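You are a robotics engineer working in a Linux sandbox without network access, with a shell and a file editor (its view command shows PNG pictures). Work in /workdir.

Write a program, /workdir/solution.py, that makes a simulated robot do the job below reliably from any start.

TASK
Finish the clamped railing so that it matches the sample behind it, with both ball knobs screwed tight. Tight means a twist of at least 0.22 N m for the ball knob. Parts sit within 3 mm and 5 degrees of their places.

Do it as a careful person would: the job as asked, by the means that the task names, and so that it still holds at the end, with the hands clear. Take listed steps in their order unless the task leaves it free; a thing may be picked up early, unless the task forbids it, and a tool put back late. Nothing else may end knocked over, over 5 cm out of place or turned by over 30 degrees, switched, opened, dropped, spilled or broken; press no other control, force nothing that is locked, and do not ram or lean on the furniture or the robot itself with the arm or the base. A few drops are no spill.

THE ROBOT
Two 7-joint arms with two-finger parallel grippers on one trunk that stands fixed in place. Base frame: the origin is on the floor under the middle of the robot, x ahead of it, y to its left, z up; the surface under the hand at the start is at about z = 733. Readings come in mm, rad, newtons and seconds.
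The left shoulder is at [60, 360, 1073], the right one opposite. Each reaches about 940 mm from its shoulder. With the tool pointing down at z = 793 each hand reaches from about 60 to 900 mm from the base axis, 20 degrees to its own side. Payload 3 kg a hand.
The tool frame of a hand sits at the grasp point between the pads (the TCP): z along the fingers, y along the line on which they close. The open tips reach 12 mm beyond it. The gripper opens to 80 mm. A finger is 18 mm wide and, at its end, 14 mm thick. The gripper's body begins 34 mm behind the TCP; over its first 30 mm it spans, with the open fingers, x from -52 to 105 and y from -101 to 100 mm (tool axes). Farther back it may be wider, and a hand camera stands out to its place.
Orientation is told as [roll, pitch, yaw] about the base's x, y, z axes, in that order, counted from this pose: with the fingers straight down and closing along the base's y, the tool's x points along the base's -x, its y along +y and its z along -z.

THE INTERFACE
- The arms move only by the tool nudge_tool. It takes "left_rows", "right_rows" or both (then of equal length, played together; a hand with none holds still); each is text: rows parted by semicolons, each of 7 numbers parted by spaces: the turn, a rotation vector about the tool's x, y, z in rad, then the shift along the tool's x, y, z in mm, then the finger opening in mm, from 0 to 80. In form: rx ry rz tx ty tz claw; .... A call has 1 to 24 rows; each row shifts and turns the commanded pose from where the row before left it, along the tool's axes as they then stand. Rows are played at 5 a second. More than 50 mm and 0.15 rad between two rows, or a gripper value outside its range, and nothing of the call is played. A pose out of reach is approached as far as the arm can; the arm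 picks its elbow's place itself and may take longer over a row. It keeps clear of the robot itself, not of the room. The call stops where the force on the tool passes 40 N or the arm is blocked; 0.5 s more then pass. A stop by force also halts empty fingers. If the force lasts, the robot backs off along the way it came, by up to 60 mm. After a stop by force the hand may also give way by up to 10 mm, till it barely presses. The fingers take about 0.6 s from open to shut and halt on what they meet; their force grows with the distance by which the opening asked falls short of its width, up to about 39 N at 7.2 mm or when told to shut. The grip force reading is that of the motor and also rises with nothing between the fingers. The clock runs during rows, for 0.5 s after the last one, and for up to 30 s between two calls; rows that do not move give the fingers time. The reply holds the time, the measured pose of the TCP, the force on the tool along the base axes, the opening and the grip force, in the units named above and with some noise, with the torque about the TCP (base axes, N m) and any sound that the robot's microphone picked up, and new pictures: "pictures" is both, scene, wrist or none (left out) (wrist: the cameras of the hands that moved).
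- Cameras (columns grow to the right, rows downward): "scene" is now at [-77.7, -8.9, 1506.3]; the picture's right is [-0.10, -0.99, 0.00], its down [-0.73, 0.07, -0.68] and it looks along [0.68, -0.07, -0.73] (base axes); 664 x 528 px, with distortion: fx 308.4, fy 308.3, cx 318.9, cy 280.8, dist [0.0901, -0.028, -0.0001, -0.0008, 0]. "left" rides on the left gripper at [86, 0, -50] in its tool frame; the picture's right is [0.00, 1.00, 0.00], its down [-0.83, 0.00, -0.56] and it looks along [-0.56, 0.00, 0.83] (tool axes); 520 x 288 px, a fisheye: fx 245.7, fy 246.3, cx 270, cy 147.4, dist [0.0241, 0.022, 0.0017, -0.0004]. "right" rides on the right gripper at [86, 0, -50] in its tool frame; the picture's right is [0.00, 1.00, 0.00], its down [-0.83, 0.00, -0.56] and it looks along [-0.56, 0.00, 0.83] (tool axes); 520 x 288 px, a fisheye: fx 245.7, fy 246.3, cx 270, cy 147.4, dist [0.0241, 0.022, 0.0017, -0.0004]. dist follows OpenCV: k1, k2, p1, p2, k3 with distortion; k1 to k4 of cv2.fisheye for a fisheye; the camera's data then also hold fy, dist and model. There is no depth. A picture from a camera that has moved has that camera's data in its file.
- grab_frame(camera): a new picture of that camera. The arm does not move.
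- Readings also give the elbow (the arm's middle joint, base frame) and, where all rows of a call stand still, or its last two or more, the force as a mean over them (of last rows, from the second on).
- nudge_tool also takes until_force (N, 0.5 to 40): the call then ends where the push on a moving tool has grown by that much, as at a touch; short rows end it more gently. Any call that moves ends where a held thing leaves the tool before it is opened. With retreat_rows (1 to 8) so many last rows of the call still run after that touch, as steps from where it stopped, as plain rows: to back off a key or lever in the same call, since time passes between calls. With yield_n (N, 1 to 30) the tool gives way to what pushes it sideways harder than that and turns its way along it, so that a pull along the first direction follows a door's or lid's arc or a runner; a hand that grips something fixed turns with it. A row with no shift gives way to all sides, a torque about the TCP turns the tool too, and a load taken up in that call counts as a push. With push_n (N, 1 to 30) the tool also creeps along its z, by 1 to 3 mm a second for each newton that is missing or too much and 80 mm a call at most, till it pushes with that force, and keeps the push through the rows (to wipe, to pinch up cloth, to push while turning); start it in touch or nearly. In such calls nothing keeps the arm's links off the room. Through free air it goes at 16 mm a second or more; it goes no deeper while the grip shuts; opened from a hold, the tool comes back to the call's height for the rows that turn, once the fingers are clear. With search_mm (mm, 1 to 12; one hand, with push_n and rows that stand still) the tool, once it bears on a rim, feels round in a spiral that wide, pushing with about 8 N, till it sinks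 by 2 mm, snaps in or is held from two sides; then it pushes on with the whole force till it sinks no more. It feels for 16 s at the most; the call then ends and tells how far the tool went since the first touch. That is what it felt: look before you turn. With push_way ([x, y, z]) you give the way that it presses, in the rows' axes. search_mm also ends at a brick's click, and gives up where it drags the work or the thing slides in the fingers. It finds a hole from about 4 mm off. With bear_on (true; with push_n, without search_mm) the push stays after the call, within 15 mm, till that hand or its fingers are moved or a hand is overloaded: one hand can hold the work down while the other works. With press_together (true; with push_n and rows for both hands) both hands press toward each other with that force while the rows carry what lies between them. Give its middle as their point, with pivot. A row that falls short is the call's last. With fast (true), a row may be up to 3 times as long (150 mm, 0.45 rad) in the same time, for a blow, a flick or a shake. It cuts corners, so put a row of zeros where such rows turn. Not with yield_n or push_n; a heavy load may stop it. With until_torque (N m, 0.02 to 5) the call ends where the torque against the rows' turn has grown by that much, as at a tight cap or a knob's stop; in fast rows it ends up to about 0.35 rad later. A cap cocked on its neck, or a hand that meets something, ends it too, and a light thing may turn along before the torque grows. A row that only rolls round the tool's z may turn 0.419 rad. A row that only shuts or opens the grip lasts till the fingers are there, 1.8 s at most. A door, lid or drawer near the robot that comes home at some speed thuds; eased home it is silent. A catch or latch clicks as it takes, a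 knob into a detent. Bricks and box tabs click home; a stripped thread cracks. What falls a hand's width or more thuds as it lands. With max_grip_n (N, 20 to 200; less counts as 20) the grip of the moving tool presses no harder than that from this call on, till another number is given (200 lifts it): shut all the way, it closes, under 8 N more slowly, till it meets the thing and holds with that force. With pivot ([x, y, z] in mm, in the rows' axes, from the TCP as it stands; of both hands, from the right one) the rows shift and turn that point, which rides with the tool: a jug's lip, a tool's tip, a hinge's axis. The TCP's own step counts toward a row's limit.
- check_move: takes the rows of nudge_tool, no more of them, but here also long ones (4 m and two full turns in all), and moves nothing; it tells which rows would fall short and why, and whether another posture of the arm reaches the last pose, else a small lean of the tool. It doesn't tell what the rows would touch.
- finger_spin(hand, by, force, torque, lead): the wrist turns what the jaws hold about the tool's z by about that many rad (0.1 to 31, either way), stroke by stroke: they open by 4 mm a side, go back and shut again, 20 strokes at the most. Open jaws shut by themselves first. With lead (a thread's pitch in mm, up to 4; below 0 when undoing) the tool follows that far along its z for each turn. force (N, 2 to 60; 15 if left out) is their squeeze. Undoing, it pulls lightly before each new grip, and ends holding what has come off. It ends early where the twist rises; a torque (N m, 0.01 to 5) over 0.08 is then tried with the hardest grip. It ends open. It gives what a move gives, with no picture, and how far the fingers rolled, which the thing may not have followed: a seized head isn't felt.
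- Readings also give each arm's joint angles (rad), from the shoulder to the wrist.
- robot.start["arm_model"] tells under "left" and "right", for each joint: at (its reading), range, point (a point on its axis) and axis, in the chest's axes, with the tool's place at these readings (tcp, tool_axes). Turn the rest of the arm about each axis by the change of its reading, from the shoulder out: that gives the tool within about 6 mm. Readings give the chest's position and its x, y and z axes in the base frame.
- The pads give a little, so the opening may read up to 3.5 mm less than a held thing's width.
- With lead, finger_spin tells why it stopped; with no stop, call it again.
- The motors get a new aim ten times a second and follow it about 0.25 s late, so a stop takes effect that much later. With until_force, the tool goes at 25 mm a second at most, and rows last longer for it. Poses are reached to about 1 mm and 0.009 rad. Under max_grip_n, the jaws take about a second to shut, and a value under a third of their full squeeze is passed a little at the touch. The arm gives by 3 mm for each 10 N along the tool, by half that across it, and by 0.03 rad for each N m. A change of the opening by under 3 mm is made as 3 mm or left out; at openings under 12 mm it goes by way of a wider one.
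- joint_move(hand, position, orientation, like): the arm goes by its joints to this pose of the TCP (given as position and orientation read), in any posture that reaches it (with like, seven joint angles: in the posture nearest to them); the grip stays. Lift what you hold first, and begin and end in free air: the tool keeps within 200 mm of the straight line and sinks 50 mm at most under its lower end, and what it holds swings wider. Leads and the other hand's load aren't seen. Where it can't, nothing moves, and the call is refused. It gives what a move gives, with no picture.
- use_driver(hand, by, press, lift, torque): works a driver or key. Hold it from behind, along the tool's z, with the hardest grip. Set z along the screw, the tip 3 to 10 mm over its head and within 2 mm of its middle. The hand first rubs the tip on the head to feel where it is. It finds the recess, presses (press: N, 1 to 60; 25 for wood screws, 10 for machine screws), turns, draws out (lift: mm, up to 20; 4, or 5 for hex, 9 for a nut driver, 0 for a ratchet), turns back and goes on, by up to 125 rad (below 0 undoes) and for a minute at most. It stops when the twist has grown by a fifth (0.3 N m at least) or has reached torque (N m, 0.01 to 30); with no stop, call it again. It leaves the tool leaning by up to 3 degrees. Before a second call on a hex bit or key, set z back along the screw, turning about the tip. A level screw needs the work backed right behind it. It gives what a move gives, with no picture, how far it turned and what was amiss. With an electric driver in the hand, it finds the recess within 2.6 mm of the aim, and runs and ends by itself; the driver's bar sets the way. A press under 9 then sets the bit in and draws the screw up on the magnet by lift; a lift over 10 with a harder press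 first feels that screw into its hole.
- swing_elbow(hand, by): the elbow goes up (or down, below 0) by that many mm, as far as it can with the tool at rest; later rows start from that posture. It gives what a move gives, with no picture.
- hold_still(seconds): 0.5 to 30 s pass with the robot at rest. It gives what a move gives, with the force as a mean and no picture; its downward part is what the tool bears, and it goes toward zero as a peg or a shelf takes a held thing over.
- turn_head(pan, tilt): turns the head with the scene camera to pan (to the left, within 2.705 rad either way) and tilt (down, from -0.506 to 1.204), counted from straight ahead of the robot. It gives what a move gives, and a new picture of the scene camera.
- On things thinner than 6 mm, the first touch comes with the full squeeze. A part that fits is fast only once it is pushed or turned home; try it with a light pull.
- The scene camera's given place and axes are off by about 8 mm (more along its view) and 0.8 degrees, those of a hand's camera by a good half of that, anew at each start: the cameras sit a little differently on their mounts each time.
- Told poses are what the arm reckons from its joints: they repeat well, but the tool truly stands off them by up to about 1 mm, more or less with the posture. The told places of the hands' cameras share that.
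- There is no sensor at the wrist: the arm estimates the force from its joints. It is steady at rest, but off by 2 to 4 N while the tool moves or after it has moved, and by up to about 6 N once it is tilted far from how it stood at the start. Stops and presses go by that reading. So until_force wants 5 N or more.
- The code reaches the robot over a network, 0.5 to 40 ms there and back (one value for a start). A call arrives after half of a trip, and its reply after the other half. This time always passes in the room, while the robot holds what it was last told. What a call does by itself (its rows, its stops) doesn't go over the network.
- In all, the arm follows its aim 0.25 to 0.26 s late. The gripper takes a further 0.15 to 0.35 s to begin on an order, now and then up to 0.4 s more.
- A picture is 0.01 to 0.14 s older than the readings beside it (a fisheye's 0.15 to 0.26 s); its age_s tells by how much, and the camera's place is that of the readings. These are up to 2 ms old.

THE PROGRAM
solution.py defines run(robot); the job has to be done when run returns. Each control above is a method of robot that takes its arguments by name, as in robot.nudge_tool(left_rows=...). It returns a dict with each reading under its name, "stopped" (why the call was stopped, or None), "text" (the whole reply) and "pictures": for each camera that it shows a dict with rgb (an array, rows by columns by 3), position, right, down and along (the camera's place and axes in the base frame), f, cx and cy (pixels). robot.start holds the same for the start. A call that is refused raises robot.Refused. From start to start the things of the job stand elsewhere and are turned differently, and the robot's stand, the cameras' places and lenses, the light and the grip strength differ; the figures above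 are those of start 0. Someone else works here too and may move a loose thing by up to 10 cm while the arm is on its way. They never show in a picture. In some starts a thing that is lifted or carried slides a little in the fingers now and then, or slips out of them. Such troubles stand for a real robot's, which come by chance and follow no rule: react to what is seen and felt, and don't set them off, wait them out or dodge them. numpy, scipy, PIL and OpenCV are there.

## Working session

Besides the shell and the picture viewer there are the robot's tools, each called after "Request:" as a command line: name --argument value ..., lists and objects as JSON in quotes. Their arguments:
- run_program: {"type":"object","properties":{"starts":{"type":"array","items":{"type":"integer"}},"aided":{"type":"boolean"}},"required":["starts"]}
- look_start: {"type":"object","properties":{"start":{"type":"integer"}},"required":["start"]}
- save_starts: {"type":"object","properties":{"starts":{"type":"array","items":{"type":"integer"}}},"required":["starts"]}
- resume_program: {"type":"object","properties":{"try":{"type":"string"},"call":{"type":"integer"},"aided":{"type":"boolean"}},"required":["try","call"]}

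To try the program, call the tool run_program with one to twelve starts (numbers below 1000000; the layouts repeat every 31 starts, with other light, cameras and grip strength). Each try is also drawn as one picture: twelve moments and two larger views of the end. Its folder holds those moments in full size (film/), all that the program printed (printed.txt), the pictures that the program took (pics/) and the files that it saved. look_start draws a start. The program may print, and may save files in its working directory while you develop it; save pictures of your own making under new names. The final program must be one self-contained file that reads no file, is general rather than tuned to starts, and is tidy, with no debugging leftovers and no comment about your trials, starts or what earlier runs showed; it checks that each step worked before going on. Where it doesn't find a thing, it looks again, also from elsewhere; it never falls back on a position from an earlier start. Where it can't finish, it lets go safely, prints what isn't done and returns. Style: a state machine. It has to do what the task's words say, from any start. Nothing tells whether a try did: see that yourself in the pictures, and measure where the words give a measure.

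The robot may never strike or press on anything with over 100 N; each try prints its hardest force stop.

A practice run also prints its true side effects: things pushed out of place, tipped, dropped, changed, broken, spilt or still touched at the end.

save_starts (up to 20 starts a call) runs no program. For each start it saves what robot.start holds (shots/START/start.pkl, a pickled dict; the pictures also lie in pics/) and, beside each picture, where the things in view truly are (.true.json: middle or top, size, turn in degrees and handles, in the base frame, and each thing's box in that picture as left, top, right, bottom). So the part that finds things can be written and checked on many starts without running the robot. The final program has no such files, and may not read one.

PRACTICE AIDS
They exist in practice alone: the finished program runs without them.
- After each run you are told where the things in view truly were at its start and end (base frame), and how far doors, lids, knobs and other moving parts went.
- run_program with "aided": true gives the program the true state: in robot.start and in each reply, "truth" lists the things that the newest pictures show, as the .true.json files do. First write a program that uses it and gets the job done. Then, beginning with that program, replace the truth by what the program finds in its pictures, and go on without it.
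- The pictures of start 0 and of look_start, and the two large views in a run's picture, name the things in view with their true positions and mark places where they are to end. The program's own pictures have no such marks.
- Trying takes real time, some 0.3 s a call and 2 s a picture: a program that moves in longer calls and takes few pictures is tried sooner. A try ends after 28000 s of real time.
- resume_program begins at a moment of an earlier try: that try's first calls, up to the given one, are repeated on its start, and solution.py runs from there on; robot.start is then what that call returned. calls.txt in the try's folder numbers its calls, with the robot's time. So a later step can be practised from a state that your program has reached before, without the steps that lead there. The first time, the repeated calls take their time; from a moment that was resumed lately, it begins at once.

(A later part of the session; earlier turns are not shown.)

```bash
cd /workdir; cat dev/src/08*.py dev/src/09*.py
```

```text
# ---------------------------------------------------------------- what is known of the table

HOLES = grid(SLOT_X, [0], [2])
FRAME_MARKS = np.concatenate([HOLES, grid([-POST_X, POST_X], [0], [STUD_TOP])])


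def guard(low, high, at=pose()):
    """A block of space to keep out of."""
    return Thing(Shape("guard", [block(low, high, "other", 100)]), at)


class Scene:
    """Finds and keeps the poses of the frame, the fixed things round it and the parts."""

    def __init__(self, rig):
        self.rig, self.frame, self.surveyed = rig, None, False
        self.fixtures, self.loose, self.seats = [], [], []

    def fitted(self):
        return [seat.part for seat in self.seats if seat.part]

    def things(self, but=None):
        return [thing for thing in self.fixtures + self.loose + self.fitted() if thing is not but]

    def take(self, part):
        """Notes that a part has left the table or its seat."""
        self.loose = [other for other in self.loose if other is not part]
        for seat in self.seats:
            if seat.part is part:
                seat.part, seat.emptied = None, True

    def missing(self):
        """The shapes of the parts that are neither fitted nor known to lie somewhere."""
        shapes = [seat.shape for seat in self.seats if not seat.part]
        for part in self.loose:
            shapes.remove(part.shape)
        return shapes

    def open_seats(self):
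        """The empty seats whose turn it is."""
        empty = [seat for seat in self.seats if not seat.part]
        return [seat for seat in empty if seat.stage == empty[0].stage]

    def guards(self):
        """Wherever something may stand that has not been found yet."""
        if self.frame is None:
            return [guard((350, -800, TABLE), (1150, 800, TABLE + 320))]
        zones = [((-450, -400, -36), (450, -120, 290)), ((-700, -120, -36), (700, 400, 30)),
                 ((-700, -120, -36), (-250, 400, 160)), ((250, -120, -36), (700, 400, 160))]
        return [guard(*zone, self.frame) for zone in zones if not self.surveyed]

    def terrain(self, but=None, extra=()):
        return Terrain(self.things(but) + self.guards() + list(extra))

    def park(self):
        terrain = self.terrain()
        for hand in HANDS:
            self.rig.park(hand, terrain)

    def sight_frame(self):
        """A picture by the head's camera that shows the frame, and where it shows it; the head turns if it has to."""
        pan, tilt = self.rig.readings["head pan, tilt"]
        for turn_by in (0, -0.3, 0.3, -0.6, 0.6):
            if turn_by:
                self.rig.call("turn_head", pan=pan + turn_by, tilt=tilt)
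            view = self.rig.look("scene")
            rough = find_frame(view, np.arange(500, 900, 12), np.arange(-600, 601, 12))
            if rough is not None:
                return view, rough
        raise Setback("the frame is not in sight")

    def locate(self):
        """Finds the frame by a hand's camera from high up, and moves the head's, which is farther off, to agree."""
        head, rough = self.sight_frame()
        x, y, _ = place(rough)
        for hand in HANDS if y > 0 else HANDS[::-1]:
            view = self.rig.look_at(hand, carried(rough, FRAME_MARKS), 350, self.terrain(), solids([]), lambda cameras: 0)
            self.park()
            frame = view and find_frame(view, x + np.arange(-90, 91, 9), y + np.arange(-90, 91, 9))
            if frame is not None:
                mount = inverse(head.told) @ frame @ inverse(rough) @ head.pose
                head.camera.adjust(np.append(place(mount), turn_vector(axes(mount))))
                self.frame, self.fixtures = frame, [Thing(FRAME, frame)]
                return
        raise Setback("the hands' cameras do not show the frame")

    def tour(self, hand, targets, varied=False):
        """Pictures of sets of points, given in the frame's axes, each from some distance."""
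        terrain, boxes, views = self.terrain(), solids(self.things()), []

        def novelty(cameras):
            target = points.mean(0)
            apart = [angle_between(place(cameras) - target, view.eye - target)
                     + 0.5 * np.linalg.norm(turn_vector(axes(cameras) @ axes(view.pose).T), axis=1) for view in views]
            return 2 * np.minimum(np.min(apart, axis=0), 1.3) if varied and views else 0

        for local, distance in targets:
            points = carried(self.frame, local)
            view = self.rig.look_at(hand, points, distance, terrain, boxes, novelty)
            views += [view] if view else []
        return views

    def side_view(self, hand, thing, boxes, axis):
        """A picture of a thing against a plain background, and along an axis if that can be had."""
        others, cloud = self.things(thing), thing.shape.cloud
        points = carried(thing.pose, cloud[::max(1, len(cloud) // 30)])
        alike = solids(others, thing.shape.colours[-1])

        def clarity(cameras):
            plain = ~backed(place(cameras)[:, None], points, alike, 3)
            return 3 * plain.mean(1) + 2 * np.abs(unit(place(cameras) - place(thing.pose)) @ axis)

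        return self.rig.look_at(hand, points, 260, self.terrain(thing, [thing]), joined(solids(others), boxes), clarity)

    def table_views(self, close_ups=False, distance=330):
        """Pictures of the whole table by all cameras; with close_ups, also of the frame's holes from several sides."""
        zones = [((0, 100, 200, 300), (-48, -90, -160)), ((250, 370, 490), (-120, 20, 160)), ((0, 120, 240), (50, 150, 280))]
        views = [self.rig.look("scene")]
        for hand, side in zip(HANDS, (1, -1)):
            if close_ups:
                views += self.tour(hand, [(FRAME_MARKS, 330), (HOLES, 200), (HOLES, 280), (HOLES, 240)], varied=True)
            views += self.tour(hand, [(grid(side * np.array(xs), ys, [-20]), distance) for xs, ys in zones])
            self.rig.park(hand, self.terrain())
        return views

    def calibrate(self, views):
        """Fits the frame and the mounts of the cameras to each other; of several first guesses, the best fit is kept."""
        cameras, results = list(self.rig.cameras.values()), []
        before = [camera.offset for camera in cameras]
        for shift in grid((-12, 0, 12), (-12, 0, 12), [0]):
            fit = fit_shape(FRAME, shifted(self.frame, shift), views, [], level_prior(TABLE + FRAME_FOOT, give=0.5),
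                            (22, 16, 12, 8, 6, 4, 2.5, 2), cameras)
            results.append((fit, [camera.offset for camera in cameras]))
            for camera, offset in zip(cameras, before):
                camera.adjust(offset)
        fit, offsets = max(results, key=lambda result: result[0].support)
        if fit.support < 0.65:
            raise Setback("the cameras do not agree on where the frame is")
        for camera, offset in zip(cameras, offsets):
            camera.adjust(offset)
        self.frame = self.fixtures[0].pose = fit.pose

    def read_pattern(self, views):
        """Finds the sample and learns from it which baluster goes where."""
        sample = find_sample(views, self.frame)
        if sample is None:
            raise Setback("the sample is not in sight")
        boxes = solids(self.fixtures)
        pattern = read_sample(views, sample, boxes)
        for hand in HANDS:
            if pattern is None:
                points = carried(inverse(self.frame) @ sample, grid(SLOT_X, [0], [30, 120]))
                views = views + self.tour(hand, [(points, 300), (points, 380)], varied=True)
                self.rig.park(hand, self.terrain())
                pattern = read_sample(views, sample, boxes)
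        if pattern is None:
            raise Setback("the sample's balusters cannot be made out")
        self.seats = railing_seats(pattern)
        self.fixtures += [Thing(SAMPLE, sample)] + [Thing(s.shape, sample @ s.local) for s in self.seats if s.stage == 0]

    def take_stock(self, views):
        """Finds the loose parts anew, with the racks that are not known yet; a part that has not moved keeps its record."""
        for seat in self.seats:
            if seat.part and self.gone(seat.part, views):
                seat.part, seat.tight = None, False
        earlier, self.loose = self.loose, []
        racks = [shape for shape in (LONG_RACK, SHORT_RACK) if all(thing.shape is not shape for thing in self.fixtures)]
        for thing in find_parts(views, self.frame, self.things(), self.missing() + racks):
            same = [old for old in earlier if old.shape is thing.shape and np.linalg.norm(place(old.pose - thing.pose)) < 8]
            (self.fixtures if thing.shape in racks else self.loose).append(replace(same[0], pose=thing.pose) if same else thing)
        self.surveyed = self.surveyed or not self.missing()

    def gone(self, thing, views):
        """Whether views that have a thing's place in sight do not show it there."""
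        found = [find_edges(view, thing.shape, thing.pose, self.things(thing), 4) for view in views]
        shown = sum((edges.weights > 0.3).sum() for edges in found)
        due = sum(((edges.weights > 0.3) | edges.due).sum() for edges in found)
        return due > 0.3 * len(outline(thing.shape, np.array([300.0, 0, 300]))[0]) and shown < 0.35 * due

    def refit(self, part, views, reaches=(8, 5, 3, 2), swing=0.03):
        """Corrects a loose part's pose by new views; False if they do not show it about there."""
        def prior(at):
            spin = turn_vector(axes(aligning(part.shape, part.pose, at)))
            return np.append(spin / [0.01, 0.01, swing], (at[2, 3] - part.pose[2, 3]) / 0.3)

        fit = fit_shape(part.shape, part.pose, views, self.things(part), prior, reaches)
        if trusted(fit) and fit.error < 3:
            part.pose = fit.pose
        return trusted(fit)

    def anchor(self, views, held=None):
        """Takes out what each view is off by, so that it shows the frame where the frame is."""
        others = self.things(self.fixtures[0]) + [held] * bool(held)
        for view in views:
            fit = fit_shape(FRAME, self.frame, [view], others, near_prior(self.frame, 1.0, 0.002), (5, 3, 2))
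            if trusted(fit):
                view.told = self.frame @ inverse(fit.pose) @ view.told
        return views
# ---------------------------------------------------------------- what to do next

@dataclass
class Step:
    """A hold on a part and what for: to fit it into a seat, to shove it, or else to lay it aside.

    Where the arm would come to the hold in a bad posture, start is a pose and a posture to come from.
    """
    part: Thing
    hold: Hold
    seat: Seat = None
    stroke: np.ndarray = None
    shift: np.ndarray = None
    start: tuple = None


def approach_stops(tool):
    """Where the tool pauses on its way down to a pose: high over it, just clear of the part, and there."""
    near = shifted(tool, 30 * way_out(tool))
    return [shifted(near, 65 * UP), near, tool]


class Tactics:
    """Offers next steps, the most useful first."""
    FEW_SHOVES, MOST_SHOVES = 7, 22

    def __init__(self, scene, planner):
        self.scene, self.planner = scene, planner

    def later_terrain(self, part, seats):
        """The terrain, without one part, once some seats are filled."""
        return self.scene.terrain(part, [Thing(s.shape, self.scene.frame @ s.local) for s in seats if not s.part])

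    def finished_terrain(self, part):
        return self.later_terrain(part, [seat for seat in self.scene.seats if seat.stage == 0])

    def fits(self, part, seat):
        """The holds with which a part goes into a seat when its turn has come."""
        terrain = self.later_terrain(part, [other for other in self.scene.seats if other.stage < seat.stage])
        return self.planner.holds(seat.shape, self.scene.frame @ seat.local, terrain, fitting_grips(seat))

    def next_fits(self, part):
        """The best few holds that take a part into any empty seat of its shape, scored by the worst seat."""
        seats = [seat for seat in self.scene.seats if seat.shape is part.shape and seat.part in (None, part)]
        tables = [{(fit.hand, fit.grip): fit for fit in self.fits(part, seat)} for seat in seats]
        fits = [replace(fit, score=min(table[key].score if key in table else -3 for table in tables))
                for key, fit in tables[0].items() if part.shape not in BALUSTERS or abs(fit.grip.pitch) < 0.9]
        return sorted(fits, key=lambda fit: -fit.score)[:6]

    def lying_on(self, part):
        """The balusters that are propped up on a part."""
        propped = [other for other in self.scene.loose if other is not part and lying_baluster(other)
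                   and other.pose[2, 3] > max(part.pose[2, 3], TABLE + 16) + 4]
        return [other for other in propped if Terrain([other]).room(carried(part.pose, part.shape.skin)) < 2.5]

    def way_free(self, part, terrain):
        """The space that the best way of getting hold of a part takes, with any shoves before it; None if there is no way."""
        places = part.pose[None]
        if rolls(part) and best_score(self.planner.all_picks(part, terrain)) <= FAIR:
            shoving = Shoving(self.planner, part, terrain)
            places = shoving.moved(next(shoving.paths(-np.inf), np.zeros((1, 2))))
        for hold in self.planner.all_picks(Thing(part.shape, places[-1]), terrain):
            return np.concatenate([*footprint(part.shape, places), carried(hold.tool, hand_cloud(hold.hand, hold.opening))])
        return None

    def in_the_way(self, part):
        """The loose parts that keep the hands from a part; or else the fitted balusters, each once, if only they do."""
        scene = self.scene
        space = self.way_free(part, Terrain(scene.fixtures + scene.fitted()))
        if space is not None:
            return [other for other in scene.loose if other is not part and Terrain([other]).room(space) < 35]
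        standing = [seat.part for seat in scene.seats if seat.part and not seat.emptied]
        if standing and scene.open_seats()[0].stage == 0 and self.way_free(part, Terrain(scene.fixtures)) is not None:
            return sorted(standing, key=lambda other: np.linalg.norm(place(other.pose - part.pose)))
        return []

    def hemmed_in(self, part):
        """Whether a part has no fair hold at all, or would lose it once the balusters stand."""
        later = best_score(self.planner.picks(part, self.finished_terrain(part)))
        if later > GOOD:
            return False
        now = best_score(self.planner.picks(part, self.scene.terrain(part)))
        return later < now - 0.2 or lying_baluster(part)

    def direct(self, part, seat, least):
        """Steps that take a part to a seat in one grip."""
        fits = {(fit.hand, fit.grip): fit.score for fit in self.fits(part, seat)}
        picks = self.planner.holds(part.shape, part.pose, self.scene.terrain(part), fitting_grips(seat))
        scores = [(pick.score + fits[pick.hand, pick.grip], pick) for pick in picks
                  if min(pick.score, fits.get((pick.hand, pick.grip), -np.inf) + 1) > least]
        return [(score, Step(part, pick, seat)) for score, pick in scores]

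    def aside(self, part, picks):
        """Steps that lay a part where it is easy to fit from."""
        pairs = self.planner.way_stations(part, picks, self.next_fits(part), self.scene.frame, self.finished_terrain(part))
        return [Step(part, hold) for hold in {id(hold): hold for hold, _ in pairs}.values()]

    def freeing(self, part):
        """Steps that get a part out of where it lies: by a grip, by shoving it, or by clearing its neighbours."""
        for other in self.lying_on(part):
            yield from self.freeing(other)
        terrain = self.scene.terrain(part)
        picks = self.planner.all_picks(part, terrain)
        shoving = Shoving(self.planner, part, terrain) if rolls(part) and part.shoves < self.MOST_SHOVES else None
        score = best_score(picks)
        least = FAIR if part.shoves < self.FEW_SHOVES else POOR
        if score > least:
            yield from self.aside(part, picks)
        if shoving:
            yield from (Step(part, hold, None, *ways) for hold, *ways in shoving.first_strokes(max(score + 0.4, POOR)))
        for other in self.in_the_way(part):
            yield from self.aside(other, self.planner.picks(other, self.scene.terrain(other)))
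        if score <= least:
            yield from self.aside(part, picks)

    def steps(self):
        seats = self.scene.open_seats()
        due = [part for part in self.scene.loose if any(seat.shape is part.shape for seat in seats)]
        if seats[0].stage == 0:
            hemmed = [part for part in self.scene.loose if self.hemmed_in(part)]
            for part in sorted(hemmed, key=lambda part: -best_score(self.planner.picks(part, self.scene.terrain(part)))):
                yield from self.freeing(part)
        for shape in dict.fromkeys(seat.shape for seat in seats):
            parts = [part for part in due if part.shape is shape]
            for least in (GOOD - 0.3, -np.inf):
                for seat in (seat for seat in seats if seat.shape is shape):
                    options = [option for part in parts if not self.lying_on(part) for option in self.direct(part, seat, least)]
                    yield from (step for _, step in sorted(options, key=lambda option: -option[0])[:6])
                for part in parts:
                    if least == -np.inf or not (upright(part.pose) or part.laid):
                        yield from self.freeing(part)
```

```bash
cd /workdir; cat dev/src/10*.py
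```

```text
# ---------------------------------------------------------------- the job, as a state machine

class Job:
    """Each state does a step, checks it and returns the next state; a Setback leads to recover."""
    MOST_SETBACKS, MOST_STEPS, MOST_VAIN_SURVEYS = 30, 70, 3
    HOVER, PRESS_DEPTH = 12.0, 2.5
    PECKS = np.array([(0, 0), (0, 0), (3.5, 0), (-3.5, 0), (0, 3.5), (0, -3.5)])
    SLIPS = grid((0, -10, 10), (0, -0.2, 0.2, -0.45, 0.45, -0.8, 0.8, -1.2, 1.2, -1.6, 1.6))[1:]
    TIGHT_TWIST, THREAD_PITCH = 0.35, 1.25

    def __init__(self, robot):
        self.rig = Rig(robot)
        self.scene, self.planner = Scene(self.rig), Planner(self.rig.arms)
        self.tactics = Tactics(self.scene, self.planner)
        self.step = self.held = self.helper = None
        self.setbacks = self.steps_taken = self.vain_surveys = 0

    # ------------------------------------------------------------ looking

    def study(self):
        """Finds the frame, calibrates the cameras on it, reads the sample and finds the parts."""
        self.scene.park()
        self.scene.locate()
        views = self.scene.table_views(close_ups=True)
        self.scene.calibrate(views)
        self.scene.read_pattern(views)
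        self.scene.take_stock(views)
        return self.survey if self.scene.missing() else self.choose

    def survey(self):
        """Looks over the table again, and from other distances as long as a part is missing."""
        self.scene.park()
        views = []
        for distance in (330, 240, 440):
            views += self.scene.table_views(distance=distance)
            self.scene.take_stock(views)
            if not self.scene.missing():
                break
        return self.choose

    def choose(self):
        scene, rig = self.scene, self.rig
        scene.park()
        self.step = self.helper = None
        self.steps_taken += 1
        if self.steps_taken > self.MOST_STEPS:
            return self.give_up
        view = rig.look("scene")
        if not self.vain_surveys and any(scene.gone(thing, [view]) for thing in scene.loose + scene.fitted()):
            self.vain_surveys += 1
            return self.survey
        for seat in scene.seats:
            if seat.shape is KNOB and seat.part and not seat.tight:
                return self.return_to_knob
        if not scene.open_seats():
            return self.finish
        terrain = scene.terrain()
        for step in self.tactics.steps():
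            if self.feasible(step, terrain):
                self.step, self.vain_surveys = step, 0
                return self.pick if step.stroke is None else self.shove
        self.vain_surveys += 1
        self.planner.failed.clear()
        return self.survey if self.vain_surveys <= self.MOST_VAIN_SURVEYS else self.give_up

    def feasible(self, step, terrain):
        """Whether the arm can do a step, from where it is or else after it has swung round to face the part."""
        rig, hold = self.rig, step.hold
        stops = approach_stops(hold.tool)
        if step.stroke is not None:
            stops += [*shifted(hold.tool, step.stroke), shifted(hold.tool, step.stroke[-1] + 93 * UP)]
        for step.start in (None, rig.facing(hold.hand, hold.tool)):
            if rig.reaches(hold.hand, stops, terrain, opening=hold.opening, start=step.start):
                return True
        return False

    # ------------------------------------------------------------ taking hold

    def home_in(self):
        """Brings the hand to just over its hold, correcting it by two pictures; gives the hold's tool pose."""
        scene, rig, part, hold = self.scene, self.rig, self.step.part, self.step.hold
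        hand, tool, planned = hold.hand, hold.tool, part.pose
        self.planner.failed.append((hand, tool))
        if self.step.start:
            rig.swing(hand, *self.step.start)
        if not rig.travel(hand, approach_stops(tool)[0], scene.terrain(), opening=hold.opening):
            raise Setback(f"there is no way to the {part.shape.name}")
        views = []
        for options in ({"until_force": 15}, {}):
            views.append(rig.look(hand))
            if not scene.refit(part, views):
                raise Setback(f"the {part.shape.name} is no longer where it was")
            self.check_neighbours(part, views[-1])
            if apart(part.shape, part.pose, planned) > 8:
                self.planner.failed.pop()
                return None
            tool = aligning(part.shape, planned, part.pose) @ hold.tool
            if rig.glide(hand, approach_stops(tool)[1], **options):
                raise Setback(f"the hand met something over the {part.shape.name}")
        return tool

    def check_neighbours(self, part, view):
        """A part that was missed once, as in glare, and then found in the same place is not doubted again."""
        for other in self.scene.loose:
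            near = other is not part and np.linalg.norm(place(other.pose) - place(part.pose)) < 250
            if near and not other.doubted and self.scene.gone(other, [view]):
                other.doubted = True
                raise Setback(f"a {other.shape.name} is not seen where it was")

    def pick(self):
        rig, part, hold = self.rig, self.step.part, self.step.hold
        hand, tool = hold.hand, self.home_in()
        if tool is None:
            return self.choose
        if rig.glide(hand, tool, until_force=10) and rig.miss(hand, tool) > 4:
            raise Setback(f"the fingers met something beside the {part.shape.name}")
        rig.grip(hand, *np.arange(hold.opening, hold.grip.width, -5), 0)
        if not rig.holding(hand):
            raise Setback(f"the fingers shut beside the {part.shape.name}")
        self.scene.take(part)
        self.held = inverse(hold.tool) @ hold.part_pose
        high, near, _ = approach_stops(rig.aims[hand])
        stopped = rig.glide(hand, near, until_force=20) or rig.glide(hand, high)
        if stopped:
            raise Setback(f"the {part.shape.name} did not come up: {stopped}")
        self.measure(self.own_views())
        self.planner.failed.pop()
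        return self.carry

    def shove(self):
        """Moves the fingertips on or behind a baluster: it slides lengthwise and rolls crosswise."""
        scene, rig, step, part = self.scene, self.rig, self.step, self.step.part
        hand, start = step.hold.hand, self.home_in()
        if start is None:
            return self.choose
        part.shoves += 1
        if step.hold.grip.track:
            rig.glide(hand, shifted(start, 5 * UP), until_force=15)
            if not rig.glide(hand, shifted(start, -11 * UP), (1.5, 0.05), until_force=8) or rig.miss(hand, start) > 5:
                raise Setback(f"the fingertips did not find the top of the {part.shape.name}")
            start = shifted(rig.aims[hand], -self.PRESS_DEPTH * UP)
        elif rig.glide(hand, start, until_force=10) and rig.miss(hand, start) > 3:
            raise Setback(f"the fingertips did not get behind the {part.shape.name}")
        arm = rig.arms[hand]
        course = arm.course(shifted(start, np.vstack([np.zeros(3), step.stroke, step.stroke[-1] + 12 * UP])))
        rig.play(hand, [start, *arm.poses(steps_along(course, 4, 0.05))], until_force=20)
        share = np.linalg.norm((place(rig.aims[hand]) - place(start))[:2]) / np.linalg.norm(step.stroke[-1])
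        self.rise(hand, 83)
        before, views = part.pose, [rig.look(hand)]
        for lag in (0.9, 0.5, 0):
            part.pose = shifted(before, lag * share * step.shift)
            if scene.refit(part, views, (14, 8, 5, 3, 2), 0.2):
                if apart(part.shape, part.pose, before) > 3:
                    self.planner.failed.pop()
                return self.choose
        raise Setback(f"the {part.shape.name} did not follow the fingertips")

    def own_views(self):
        """A picture of the held part by the hand's camera; of one held askew, also by the head's."""
        hold = self.step.hold
        return [self.rig.look(name) for name in [hold.hand] + ["scene"] * bool(hold.grip.skew)]

    def measure(self, views):
        """Finds how the held part lies in the hand, also after it has slid or swung; False if the views don't tell."""
        part, hold = self.step.part, self.step.hold
        self.check_held()
        tool, others = views[0].told @ inverse(self.rig.mounts[hold.hand]), self.scene.things()
        ball, skew = part.shape is KNOB, hold.grip.skew
        shift, twist = [1.5, 0.7, 0.3 if ball else 1.5], [0.008, 0.015 if ball else 0.05, 0.1 if skew else 0.008]

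        def fitted(slide, swing, roll):
            guess = tool @ pose(rotation=turn([0, swing, roll])) @ self.held @ pose(slide * np.eye(3)[2 * part.shape.round])
            return fit_shape(part.shape, guess, views, others, grip_prior(tool, guess, shift, twist), (8, 5, 3, 2))

        best = max((fitted(0, 0, roll) for roll in np.unique(skew * np.array([0, -0.5, -1, 0.5]))), key=lambda fit: fit.count)
        for slide, swing in self.SLIPS:
            if best.support < 0.72 and not ball:
                fit = fitted(slide, swing, 0)
                best = fit if fit.support > max(0.6, best.support + 0.1) and fit.count > 1.2 * best.count else best
        seen = best.support > 0.55 and best.error < 3 and not (ball and apart(KNOB, best.pose, tool @ self.held) > 4)
        if seen:
            self.held = inverse(tool) @ best.pose
        part.pose = tool @ self.held
        return seen

    def check_held(self):
        if not self.rig.holding(self.step.hold.hand):
            raise Setback(f"the {self.step.part.shape.name} has left the fingers")

    # ------------------------------------------------------------ putting down

    def grip_in_use(self):
        width = self.rig.width(self.step.hold.hand) + 1
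        return replace(self.step.hold.grip, tool=inverse(self.held), width=width, merit=0)

    def carry(self):
        """Takes the part over its seat; if it has none or cannot get there, over a free spot of the table."""
        rig, step, terrain = self.rig, self.step, self.scene.terrain()
        hand, shape, grip = step.hold.hand, step.part.shape, self.grip_in_use()
        load = carried(self.held, shape.cloud)

        def goes_to(goal, lift, tries):
            for hold in self.planner.holds(shape, goal, terrain, [grip], [hand], tries):
                over = shifted(hold.tool, lift * UP)
                if rig.reaches(hand, [over, hold.tool], terrain, load):
                    step.hold = replace(hold, grip=step.hold.grip)
                    return rig.travel(hand, over, terrain, load)
            return False

        if step.seat and goes_to(self.scene.frame @ step.seat.local, step.seat.entry + self.HOVER, 12):
            return self.fit
        step.seat = None
        stations = self.planner.way_stations(step.part, [replace(step.hold, grip=grip)], self.tactics.next_fits(step.part),
                                             self.scene.frame, self.tactics.finished_terrain(step.part))
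        for _, spot in stations:
            if goes_to(spot, 30, 2):
                return self.lay_down
        raise Setback(f"there is no place for the {shape.name}")

    def straighten(self, goal, lift):
        """Moves the hand so that the part hangs lift mm over a pose; gives how far it was off."""
        rig, part, hand = self.rig, self.step.part, self.step.hold.hand
        over = shifted(goal, lift * UP)
        change, off = aligning(part.shape, part.pose, over), apart(part.shape, part.pose, over)
        aim = change @ rig.aims[hand]
        if not self.scene.terrain().room(carried(shifted(aim, -lift * UP), body_cloud(hand))):
            raise Setback(f"the {part.shape.name} lies too far askew in the fingers")
        if off > 0.5 and rig.glide(hand, aim):
            raise Setback(f"the {part.shape.name} met something")
        part.pose = rig.tool(hand) @ self.held
        return off

    def lower(self, height, force):
        """Lowers the part till it bears; gives how far it then is over a height."""
        rig, part, hand = self.rig, self.step.part, self.step.hold.hand
        rig.glide(hand, shifted(rig.aims[hand], (height - 3 - part.pose[2, 3]) * UP), (5, 0.05), until_force=force)
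        self.check_held()
        part.pose = rig.tool(hand) @ self.held
        return part.pose[2, 3] - height

    def let_go(self):
        rig, hand = self.rig, self.step.hold.hand
        rig.grip(hand, rig.width(hand) + 4, max(self.step.hold.opening, rig.width(hand) + 7))
        self.held = None
        high, near, _ = approach_stops(rig.aims[hand])
        if rig.glide(hand, near, until_force=15) or rig.glide(hand, high):
            raise Setback("the hand caught on something as it left")

    def lay_down(self):
        scene, rig, part, hold = self.scene, self.rig, self.step.part, self.step.hold
        self.measure(self.own_views())
        self.straighten(hold.part_pose, 30)
        if self.lower(hold.part_pose[2, 3], 8) > 12:
            raise Setback(f"something is in the way under the {part.shape.name}")
        self.let_go()
        part.pose, part.laid = hold.part_pose, True
        scene.loose.append(part)
        if not scene.refit(part, [rig.look(hold.hand)]):
            raise Setback(f"the {part.shape.name} did not stay where it was laid")
        return self.choose

    # ------------------------------------------------------------ fitting

    def close_views(self):
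        """Pictures of the part in work by the working hand and, where it finds a place to look from, the other."""
        scene, rig, part, hand = self.scene, self.rig, self.step.part, self.step.hold.hand
        views, tool = [rig.look(hand)], rig.tool(hand)
        if self.helper:
            views.append(rig.look(self.helper))
        elif view := scene.side_view(other_hand(hand), part, hand_boxes(tool, 40), tool[:3, 1]):
            self.helper = other_hand(hand)
            views.append(view)
        return scene.anchor(views, None if part in scene.fitted() else part)

    def fit(self):
        """Lines the part up over its seat by sight and lowers it; tries again, and beside, if it stays high."""
        rig, part, seat, hand = self.rig, self.step.part, self.step.seat, self.step.hold.hand
        lift, across = seat.entry + self.HOVER, unit(rig.aims[hand][:3, 1] * [1, 1, 0])
        for peck in self.PECKS @ np.array([np.cross(across, UP), across]):
            goal = shifted(self.step.hold.part_pose, peck)
            for _ in range(3):
                part.pose = rig.tool(hand) @ self.held
                seen = self.measure(self.close_views())
                if self.straighten(goal, lift) < 5 or not seen:
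                    break
            above = self.lower(goal[2, 3], 15 if part.shape is RAIL else 10)
            if part.shape is KNOB and self.on_stud(above):
                return self.screw
            if part.shape is not KNOB and above < 5.5:
                return self.release
            self.rise(hand, goal[2, 3] + lift - (rig.tool(hand) @ self.held)[2, 3])
        raise Setback(f"the {part.shape.name} does not go into its place")

    def on_stud(self, above):
        """Whether the knob has sunk onto the start of its thread; where it bears on the stud's rim, it feels for it."""
        rig, hand = self.rig, self.step.hold.hand
        if not 9 <= above < 17:
            return 3 < above < 9
        before = place(rig.tool(hand))[2]
        felt = rig.play(hand, [], push_n=10, search_mm=5)
        self.check_held()
        return "sank" in (felt or "") and 2 < above - before + place(rig.tool(hand))[2] < 11.5

    def rise(self, hand, height):
        """Lifts a hand gently; as the force reading jumps when a load comes off, one stop does not end it."""
        goal = shifted(self.rig.aims[hand], height * UP)
        if all(self.rig.glide(hand, goal, until_force=20) for _ in range(3)):
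            raise Setback(f"the {hand} hand is caught")

    def confirm(self):
        """Checks by sight that the part sits in its seat."""
        part = self.step.part
        fit = fit_shape(part.shape, part.pose, self.close_views(), self.scene.things(part), near_prior(part.pose, 2, 0.02), (8, 5, 3, 2))
        if fit.support < 0.55 or apart(part.shape, fit.pose, part.pose) > 4:
            raise Setback(f"the {part.shape.name} does not sit in its place")

    def release(self):
        part, seat = self.step.part, self.step.seat
        self.let_go()
        seat.part, part.pose = part, self.scene.frame @ seat.local
        self.confirm()
        return self.choose

    def screw(self):
        """Turns the knob down its stud till the twist has twice reached the mark."""
        rig, part, seat, hand = self.rig, self.step.part, self.step.seat, self.step.hold.hand
        seat.part, part.pose, self.held = part, self.scene.frame @ seat.local, None
        marks = 0
        for _ in range(10):
            reply = rig.call("finger_spin", hand=hand, by=14, force=15, torque=self.TIGHT_TWIST, lead=self.THREAD_PITCH)
            rig.settle_aim(hand, rig.tool(hand))
            rig.openings[hand] = rig.width(hand)
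            why = reply["stopped"] or ""
            marks = marks + 1 if "torque asked" in why else 0
            if marks == 2 or "nothing" in why:
                break
        self.let_go()
        self.confirm()
        if marks < 2:
            raise Setback("the ball knob does not come tight")
        seat.tight = True
        return self.choose

    def return_to_knob(self):
        """Takes a hand back to a knob that is on its stud but not known to be tight."""
        scene, rig = self.scene, self.rig
        seat = next(seat for seat in scene.seats if seat.shape is KNOB and seat.part and not seat.tight)
        for hold in self.planner.holds(KNOB, seat.part.pose, scene.terrain(seat.part), fitting_grips(seat)):
            if rig.reaches(hold.hand, approach_stops(hold.tool), scene.terrain()):
                self.step = Step(seat.part, hold, seat)
                high, _, tool = approach_stops(hold.tool)
                rig.travel(hold.hand, high, scene.terrain(), opening=hold.opening)
                if rig.glide(hold.hand, tool, until_force=10):
                    raise Setback("the fingers met something beside the ball knob")
                return self.screw
        raise Setback("there is no way back to the ball knob")

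    # ------------------------------------------------------------ ending

    def finish(self):
        print("The railing is finished and both ball knobs are tight.")
        return None

    def recover(self, setback):
        print(f"Setback: {setback}.")
        self.setbacks += 1
        if not self.scene.seats:
            return self.study if self.setbacks < 3 else self.give_up
        return self.back_off

    def back_off(self):
        """Puts down what the hand still holds, opens it and lifts it clear."""
        rig, step = self.rig, self.step
        if step:
            hand = step.hold.hand
            rig.grip(hand, rig.openings[hand])
            if self.held is not None and rig.holding(hand):
                step.part.troubles += 1
                if step.part.troubles <= 3:
                    self.rise(hand, 40)
                    if self.helper:
                        rig.park(self.helper, self.scene.terrain())
                    step.seat = self.helper = None
                    self.measure(self.own_views())
                    return self.carry if step.part.troubles == 1 else self.set_free
                rig.glide(hand, shifted(rig.aims[hand], -400 * UP), until_force=8)
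            self.step = self.held = None
            rig.grip(hand, max(rig.width(hand) + 10, 30))
            high, near, _ = approach_stops(rig.aims[hand])
            rig.glide(hand, near, until_force=20) or rig.glide(hand, high, until_force=20)
        return self.survey if self.setbacks < self.MOST_SETBACKS else self.give_up

    def set_free(self):
        """Lowers a part that hangs badly onto a free spot of the table, as it hangs."""
        rig, part, hand, terrain = self.rig, self.step.part, self.step.hold.hand, self.scene.terrain()
        load, start = carried(self.held, part.shape.cloud), rig.aims[hand]
        lowest = carried(start, np.concatenate([load, hand_cloud(hand, 80)]))[:, 2].min()
        spots, room = self.planner.free_spots(part.shape, part.shape in BALUSTERS, self.scene.frame, terrain)
        shifts = np.unique(place(spots[room == room.max(initial=0)]), axis=0) - place(start @ self.held)
        shifts[:, 2] = TABLE + 4 - lowest
        for shift in sorted(shifts, key=np.linalg.norm)[:40]:
            over, down = shifted(start, shift + 60 * UP), shifted(start, shift)
            if terrain.room(carried(down, np.concatenate([load, hand_cloud(hand, 80)]))) and rig.reaches(hand, [over, down], terrain, load):
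                rig.travel(hand, over, terrain, load)
                rig.glide(hand, shifted(down, -7 * UP), (5, 0.05), until_force=8)
                self.let_go()
                return self.survey
        raise Setback(f"there is no free spot for the {part.shape.name}")

    def give_up(self):
        seats = self.scene.seats
        left = [f"a {seat.shape.name} is not in its place" for seat in seats if not seat.part]
        left += ["a ball knob is not tight" for seat in seats if seat.shape is KNOB and seat.part and not seat.tight]
        print("Not done: " + ("; ".join(left) if seats else "the frame and the sample were not made out") + ".")
        try:
            self.scene.park()
        except Setback as setback:
            print(f"The hands are not both clear: {setback}.")
        return None


def run(robot):
    job = Job(robot)
    state = job.study
    while state:
        try:
            state = state()
        except Setback as setback:
            state = job.recover(setback)
```

```bash
cd /workdir; awk 'length>120 {print FILENAME":"FNR": "$0}' dev/src/*.py | sed 's#dev/src/##'; grep -n "force(" dev/tail_log.py dev/src/*.py
```

```text
02_shapes.py:65: BOBBIN = baluster("teal baluster", "teal", [[(16, 9), (22, 13.1), (28, 7.9)], [(28, 7.9), (55, 7.9)], [(55, 7.9), (67, 13), (75, 13)]],
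02_shapes.py:135:     return ([Seat(shape, pose([x, 0, 75], turn([0 if foot_down else np.pi, 0, 0])), 14, 0) for x, (shape, foot_down) in slots]
02_shapes.py:189:     return points[(np.isclose(points, low) | np.isclose(points, high))[:, :2].any(1) | np.isclose(points[:, 2], high[2])]
02_shapes.py:195:     return np.stack([x * (0.67 + ramp(-z, 34, 100) * (0.33 - 0.2 * (y / 102) ** 2)), y * (0.95 + 0.05 * ramp(-z, 34, 50)), z], 1)
02_shapes.py:201: BUMPS = {hand: np.concatenate([box_skin((-39, 55, -145), (39, 96, -104), 18), box_skin((-10, -100, -116), (10, -55, -100), 23)])
03_view.py:222:             return np.concatenate([e.misses(moved) for e in found] + [prior(moved)] + [c.offset / c.spread for c in calibrate])
03_view.py:226:         swells = np.repeat(np.diag([np.clip(0.5 * g.mean() ** 2, 0.15, 0.5) for g in grains]), [len(g) for g in grains], axis=0)
03_view.py:239:     return Fit(at, good.sum() / max(due.sum(), 1), int(good.sum()), float(np.sqrt(np.linalg.eigvalsh(spread[:3, :3])[-1])))
04_find.py:36: FRAME_OUTSIDE = np.concatenate([grid([-215, -140, 140, 215], [0], [70, 125]), grid([-120, 0, 120], [45], [-FRAME_FOOT])])
04_find.py:60:     inside = np.concatenate([FRAME_INSIDE, grid(np.arange(-160, 161, 64), [0], [163]), grid([-POST_X, POST_X], [0], [204])])
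04_find.py:72:         weights = np.array([inside * ~hidden(view.eye, points, joined(boxes, view.robot_boxes)) / view.mm_per_pixel(points) ** 2
04_find.py:73:                             * (abs(unit(view.eye - points[0]) @ sample[:3, 0]) < 0.6) for view, inside in zip(views, seen)])
04_find.py:80:         low, high = (share(carried(sample, grid([x - 12.5, x + 12.5], [0], 75 + s + np.arange(-8, 9, 4))), "brown") for s in (-31, 31))
04_find.py:97:     level = fit_shape(shape, guess if free.support < 0.6 else free.pose, views, others, level_prior(TABLE + height, rise), reaches[1:])
04_find.py:118:             self.blank(view, self.weights[-1], carried(view.robot_boxes[0], view.robot_boxes[1][:, None] * grid(*[(-1, 1)] * 3)))
04_find.py:154:             score = cv2.filter2D(evidence, -1, body / body.sum() - 0.5 * ring / ring.sum(), borderType=cv2.BORDER_CONSTANT)
04_find.py:180:             cv2.fillConvexPoly(alike if piece.colour in (colour, "other") else covered, cv2.convexHull(pixels[seen].astype(np.int32)), 1)
04_find.py:230:     return sorted(views, key=lambda view: np.linalg.norm(view.eye - position) + 1e4 * (not view.project(position)[1]))[:count]
04_find.py:234:     """Finds things of the wanted shapes on the table, the plainest first; the short rack would also fit on the long one."""
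05_arm.py:51:     BALLS = np.array([(384, 0, 0, 0, 65), (300, 0, 0, 0, 62), (230, 0, 0, 0, 60), (170, 25, 0, 0, 58), (110, 65, 0, 0, 48),
05_arm.py:98:         ways = [side * directions[:, 4], -side * directions[:, 5], unit(np.cross(tip, np.cross(place(tools) - wrist, tip))), tip]
06_grips.py:41:     crosswise = [(along, degrees, merit - abs(degrees) / 100) for along, merit in places for degrees in range(-30, 31, 15)]
06_grips.py:48: GRIPS[VASE], SPARE_GRIPS[VASE], SKEW_GRIPS[VASE] = baluster_grips(VASE, [(-31, 0.3), (0, 0), (36, 0), (71, -0.3), (-71, -0.3)])
06_grips.py:77:     """The farther the fingers lean, the squarer they have to stand to the baluster; a neck gives most hold for a drag."""
06_grips.py:97:         pushes.append(Press(tool, opening, 0.3 - abs(pitch) - 2 * abs(skew), pitch, end * 94, skew, slides=(end > 0, end < 0)))
06_grips.py:208:             merit = (np.log(ease[left]) + 0.7 * np.log(np.clip(slack, 0.01, 0.4) / 0.4) + 0.5 * np.log(np.clip(room, 1, 25) / 25)
06_grips.py:211:         failures = sum(np.abs((tools - tool) * [50, 50, 50, 1]).max((1, 2)) < 20 for who, tool in self.failed if who == hand)
06_grips.py:244:         """The picks on a loose part; where they are poor, also skew ones, best with room for the part to turn square."""
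06_grips.py:269:         later = np.max([self.best_at(fit, part.shape, spots, terrain) + fit.score for fit in fits] + [0 * room - 20], axis=0)
06_grips.py:303:         self.clouds = carried(self.tools, np.array([np.concatenate([finger_cloud(p.width), BODY_CLOUD]) for p in self.grips]))
06_grips.py:328:         able = (self.tracks >= np.ptp(rolled) * self.CELL[1]) & (-self.backs <= slid.min()) & (slid.max() <= self.forths)
06_grips.py:346:                     if beside not in done and (np.abs(beside) <= self.SPAN).all() and self.jam(beside) <= self.jam(cell):
07_rig.py:70:         self.aims[hand] = tool @ pose(np.clip(shift, -0.8, 0.8), turn(np.clip(spin, -0.005, 0.005))) if believed else tool
07_rig.py:120:         self.call("joint_move", hand=hand, position=place(goal).tolist(), orientation=angles.tolist(), like=joints.tolist())
07_rig.py:190:             tools = tools[(slack > 0.15) & (terrain.link_room(links) > 25) & clear_of_arm(links, tools, self.other_arm(hand))]
07_rig.py:199:         score -= np.linalg.norm((arm.course(tools) - arm.course(self.aims[hand])) * [1, 1, 1, 200, 200, 150], axis=1) / 900
08_scene.py:77:             view = self.rig.look_at(hand, carried(rough, FRAME_MARKS), 350, self.terrain(), solids([]), lambda cameras: 0)
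08_scene.py:117:         zones = [((0, 100, 200, 300), (-48, -90, -160)), ((250, 370, 490), (-120, 20, 160)), ((0, 120, 240), (50, 150, 280))]
08_scene.py:127:         """Fits the frame and the mounts of the cameras to each other; of several first guesses, the best fit is kept."""
08_scene.py:159:         self.fixtures += [Thing(SAMPLE, sample)] + [Thing(s.shape, sample @ s.local) for s in self.seats if s.stage == 0]
08_scene.py:162:         """Finds the loose parts anew, with the racks that are not known yet; a part that has not moved keeps its record."""
08_scene.py:169:             same = [old for old in earlier if old.shape is thing.shape and np.linalg.norm(place(old.pose - thing.pose)) < 8]
08_scene.py:170:             (self.fixtures if thing.shape in racks else self.loose).append(replace(same[0], pose=thing.pose) if same else thing)
09_tactics.py:57:         """The space that the best way of getting hold of a part takes, with any shoves before it; None if there is no way."""
09_tactics.py:63:             return np.concatenate([*footprint(part.shape, places), carried(hold.tool, hand_cloud(hold.hand, hold.opening))])
09_tactics.py:95:         pairs = self.planner.way_stations(part, picks, self.next_fits(part), self.scene.frame, self.finished_terrain(part))
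09_tactics.py:121:             for part in sorted(hemmed, key=lambda part: -best_score(self.planner.picks(part, self.scene.terrain(part)))):
09_tactics.py:127:                     options = [option for part in parts if not self.lying_on(part) for option in self.direct(part, seat, least)]
10_job.py:172:             guess = tool @ pose(rotation=turn([0, swing, roll])) @ self.held @ pose(slide * np.eye(3)[2 * part.shape.round])
10_job.py:175:         best = max((fitted(0, 0, roll) for roll in np.unique(skew * np.array([0, -0.5, -1, 0.5]))), key=lambda fit: fit.count)
10_job.py:213:         stations = self.planner.way_stations(step.part, [replace(step.hold, grip=grip)], self.tactics.next_fits(step.part),
10_job.py:313:         fit = fit_shape(part.shape, part.pose, self.close_views(), self.scene.things(part), near_prior(part.pose, 2, 0.02), (8, 5, 3, 2))
10_job.py:403:             if terrain.room(carried(down, np.concatenate([load, hand_cloud(hand, 80)]))) and rig.reaches(hand, [over, down], terrain, load):
dev/tail_log.py:44:    if sys._getframe(1).f_code.co_name=='shove': _log('      glide',place(goal),'at',place(self.tool(hand)),'F',self.force(hand))
dev/src/07_rig.py:41:    def force(self, hand):
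```

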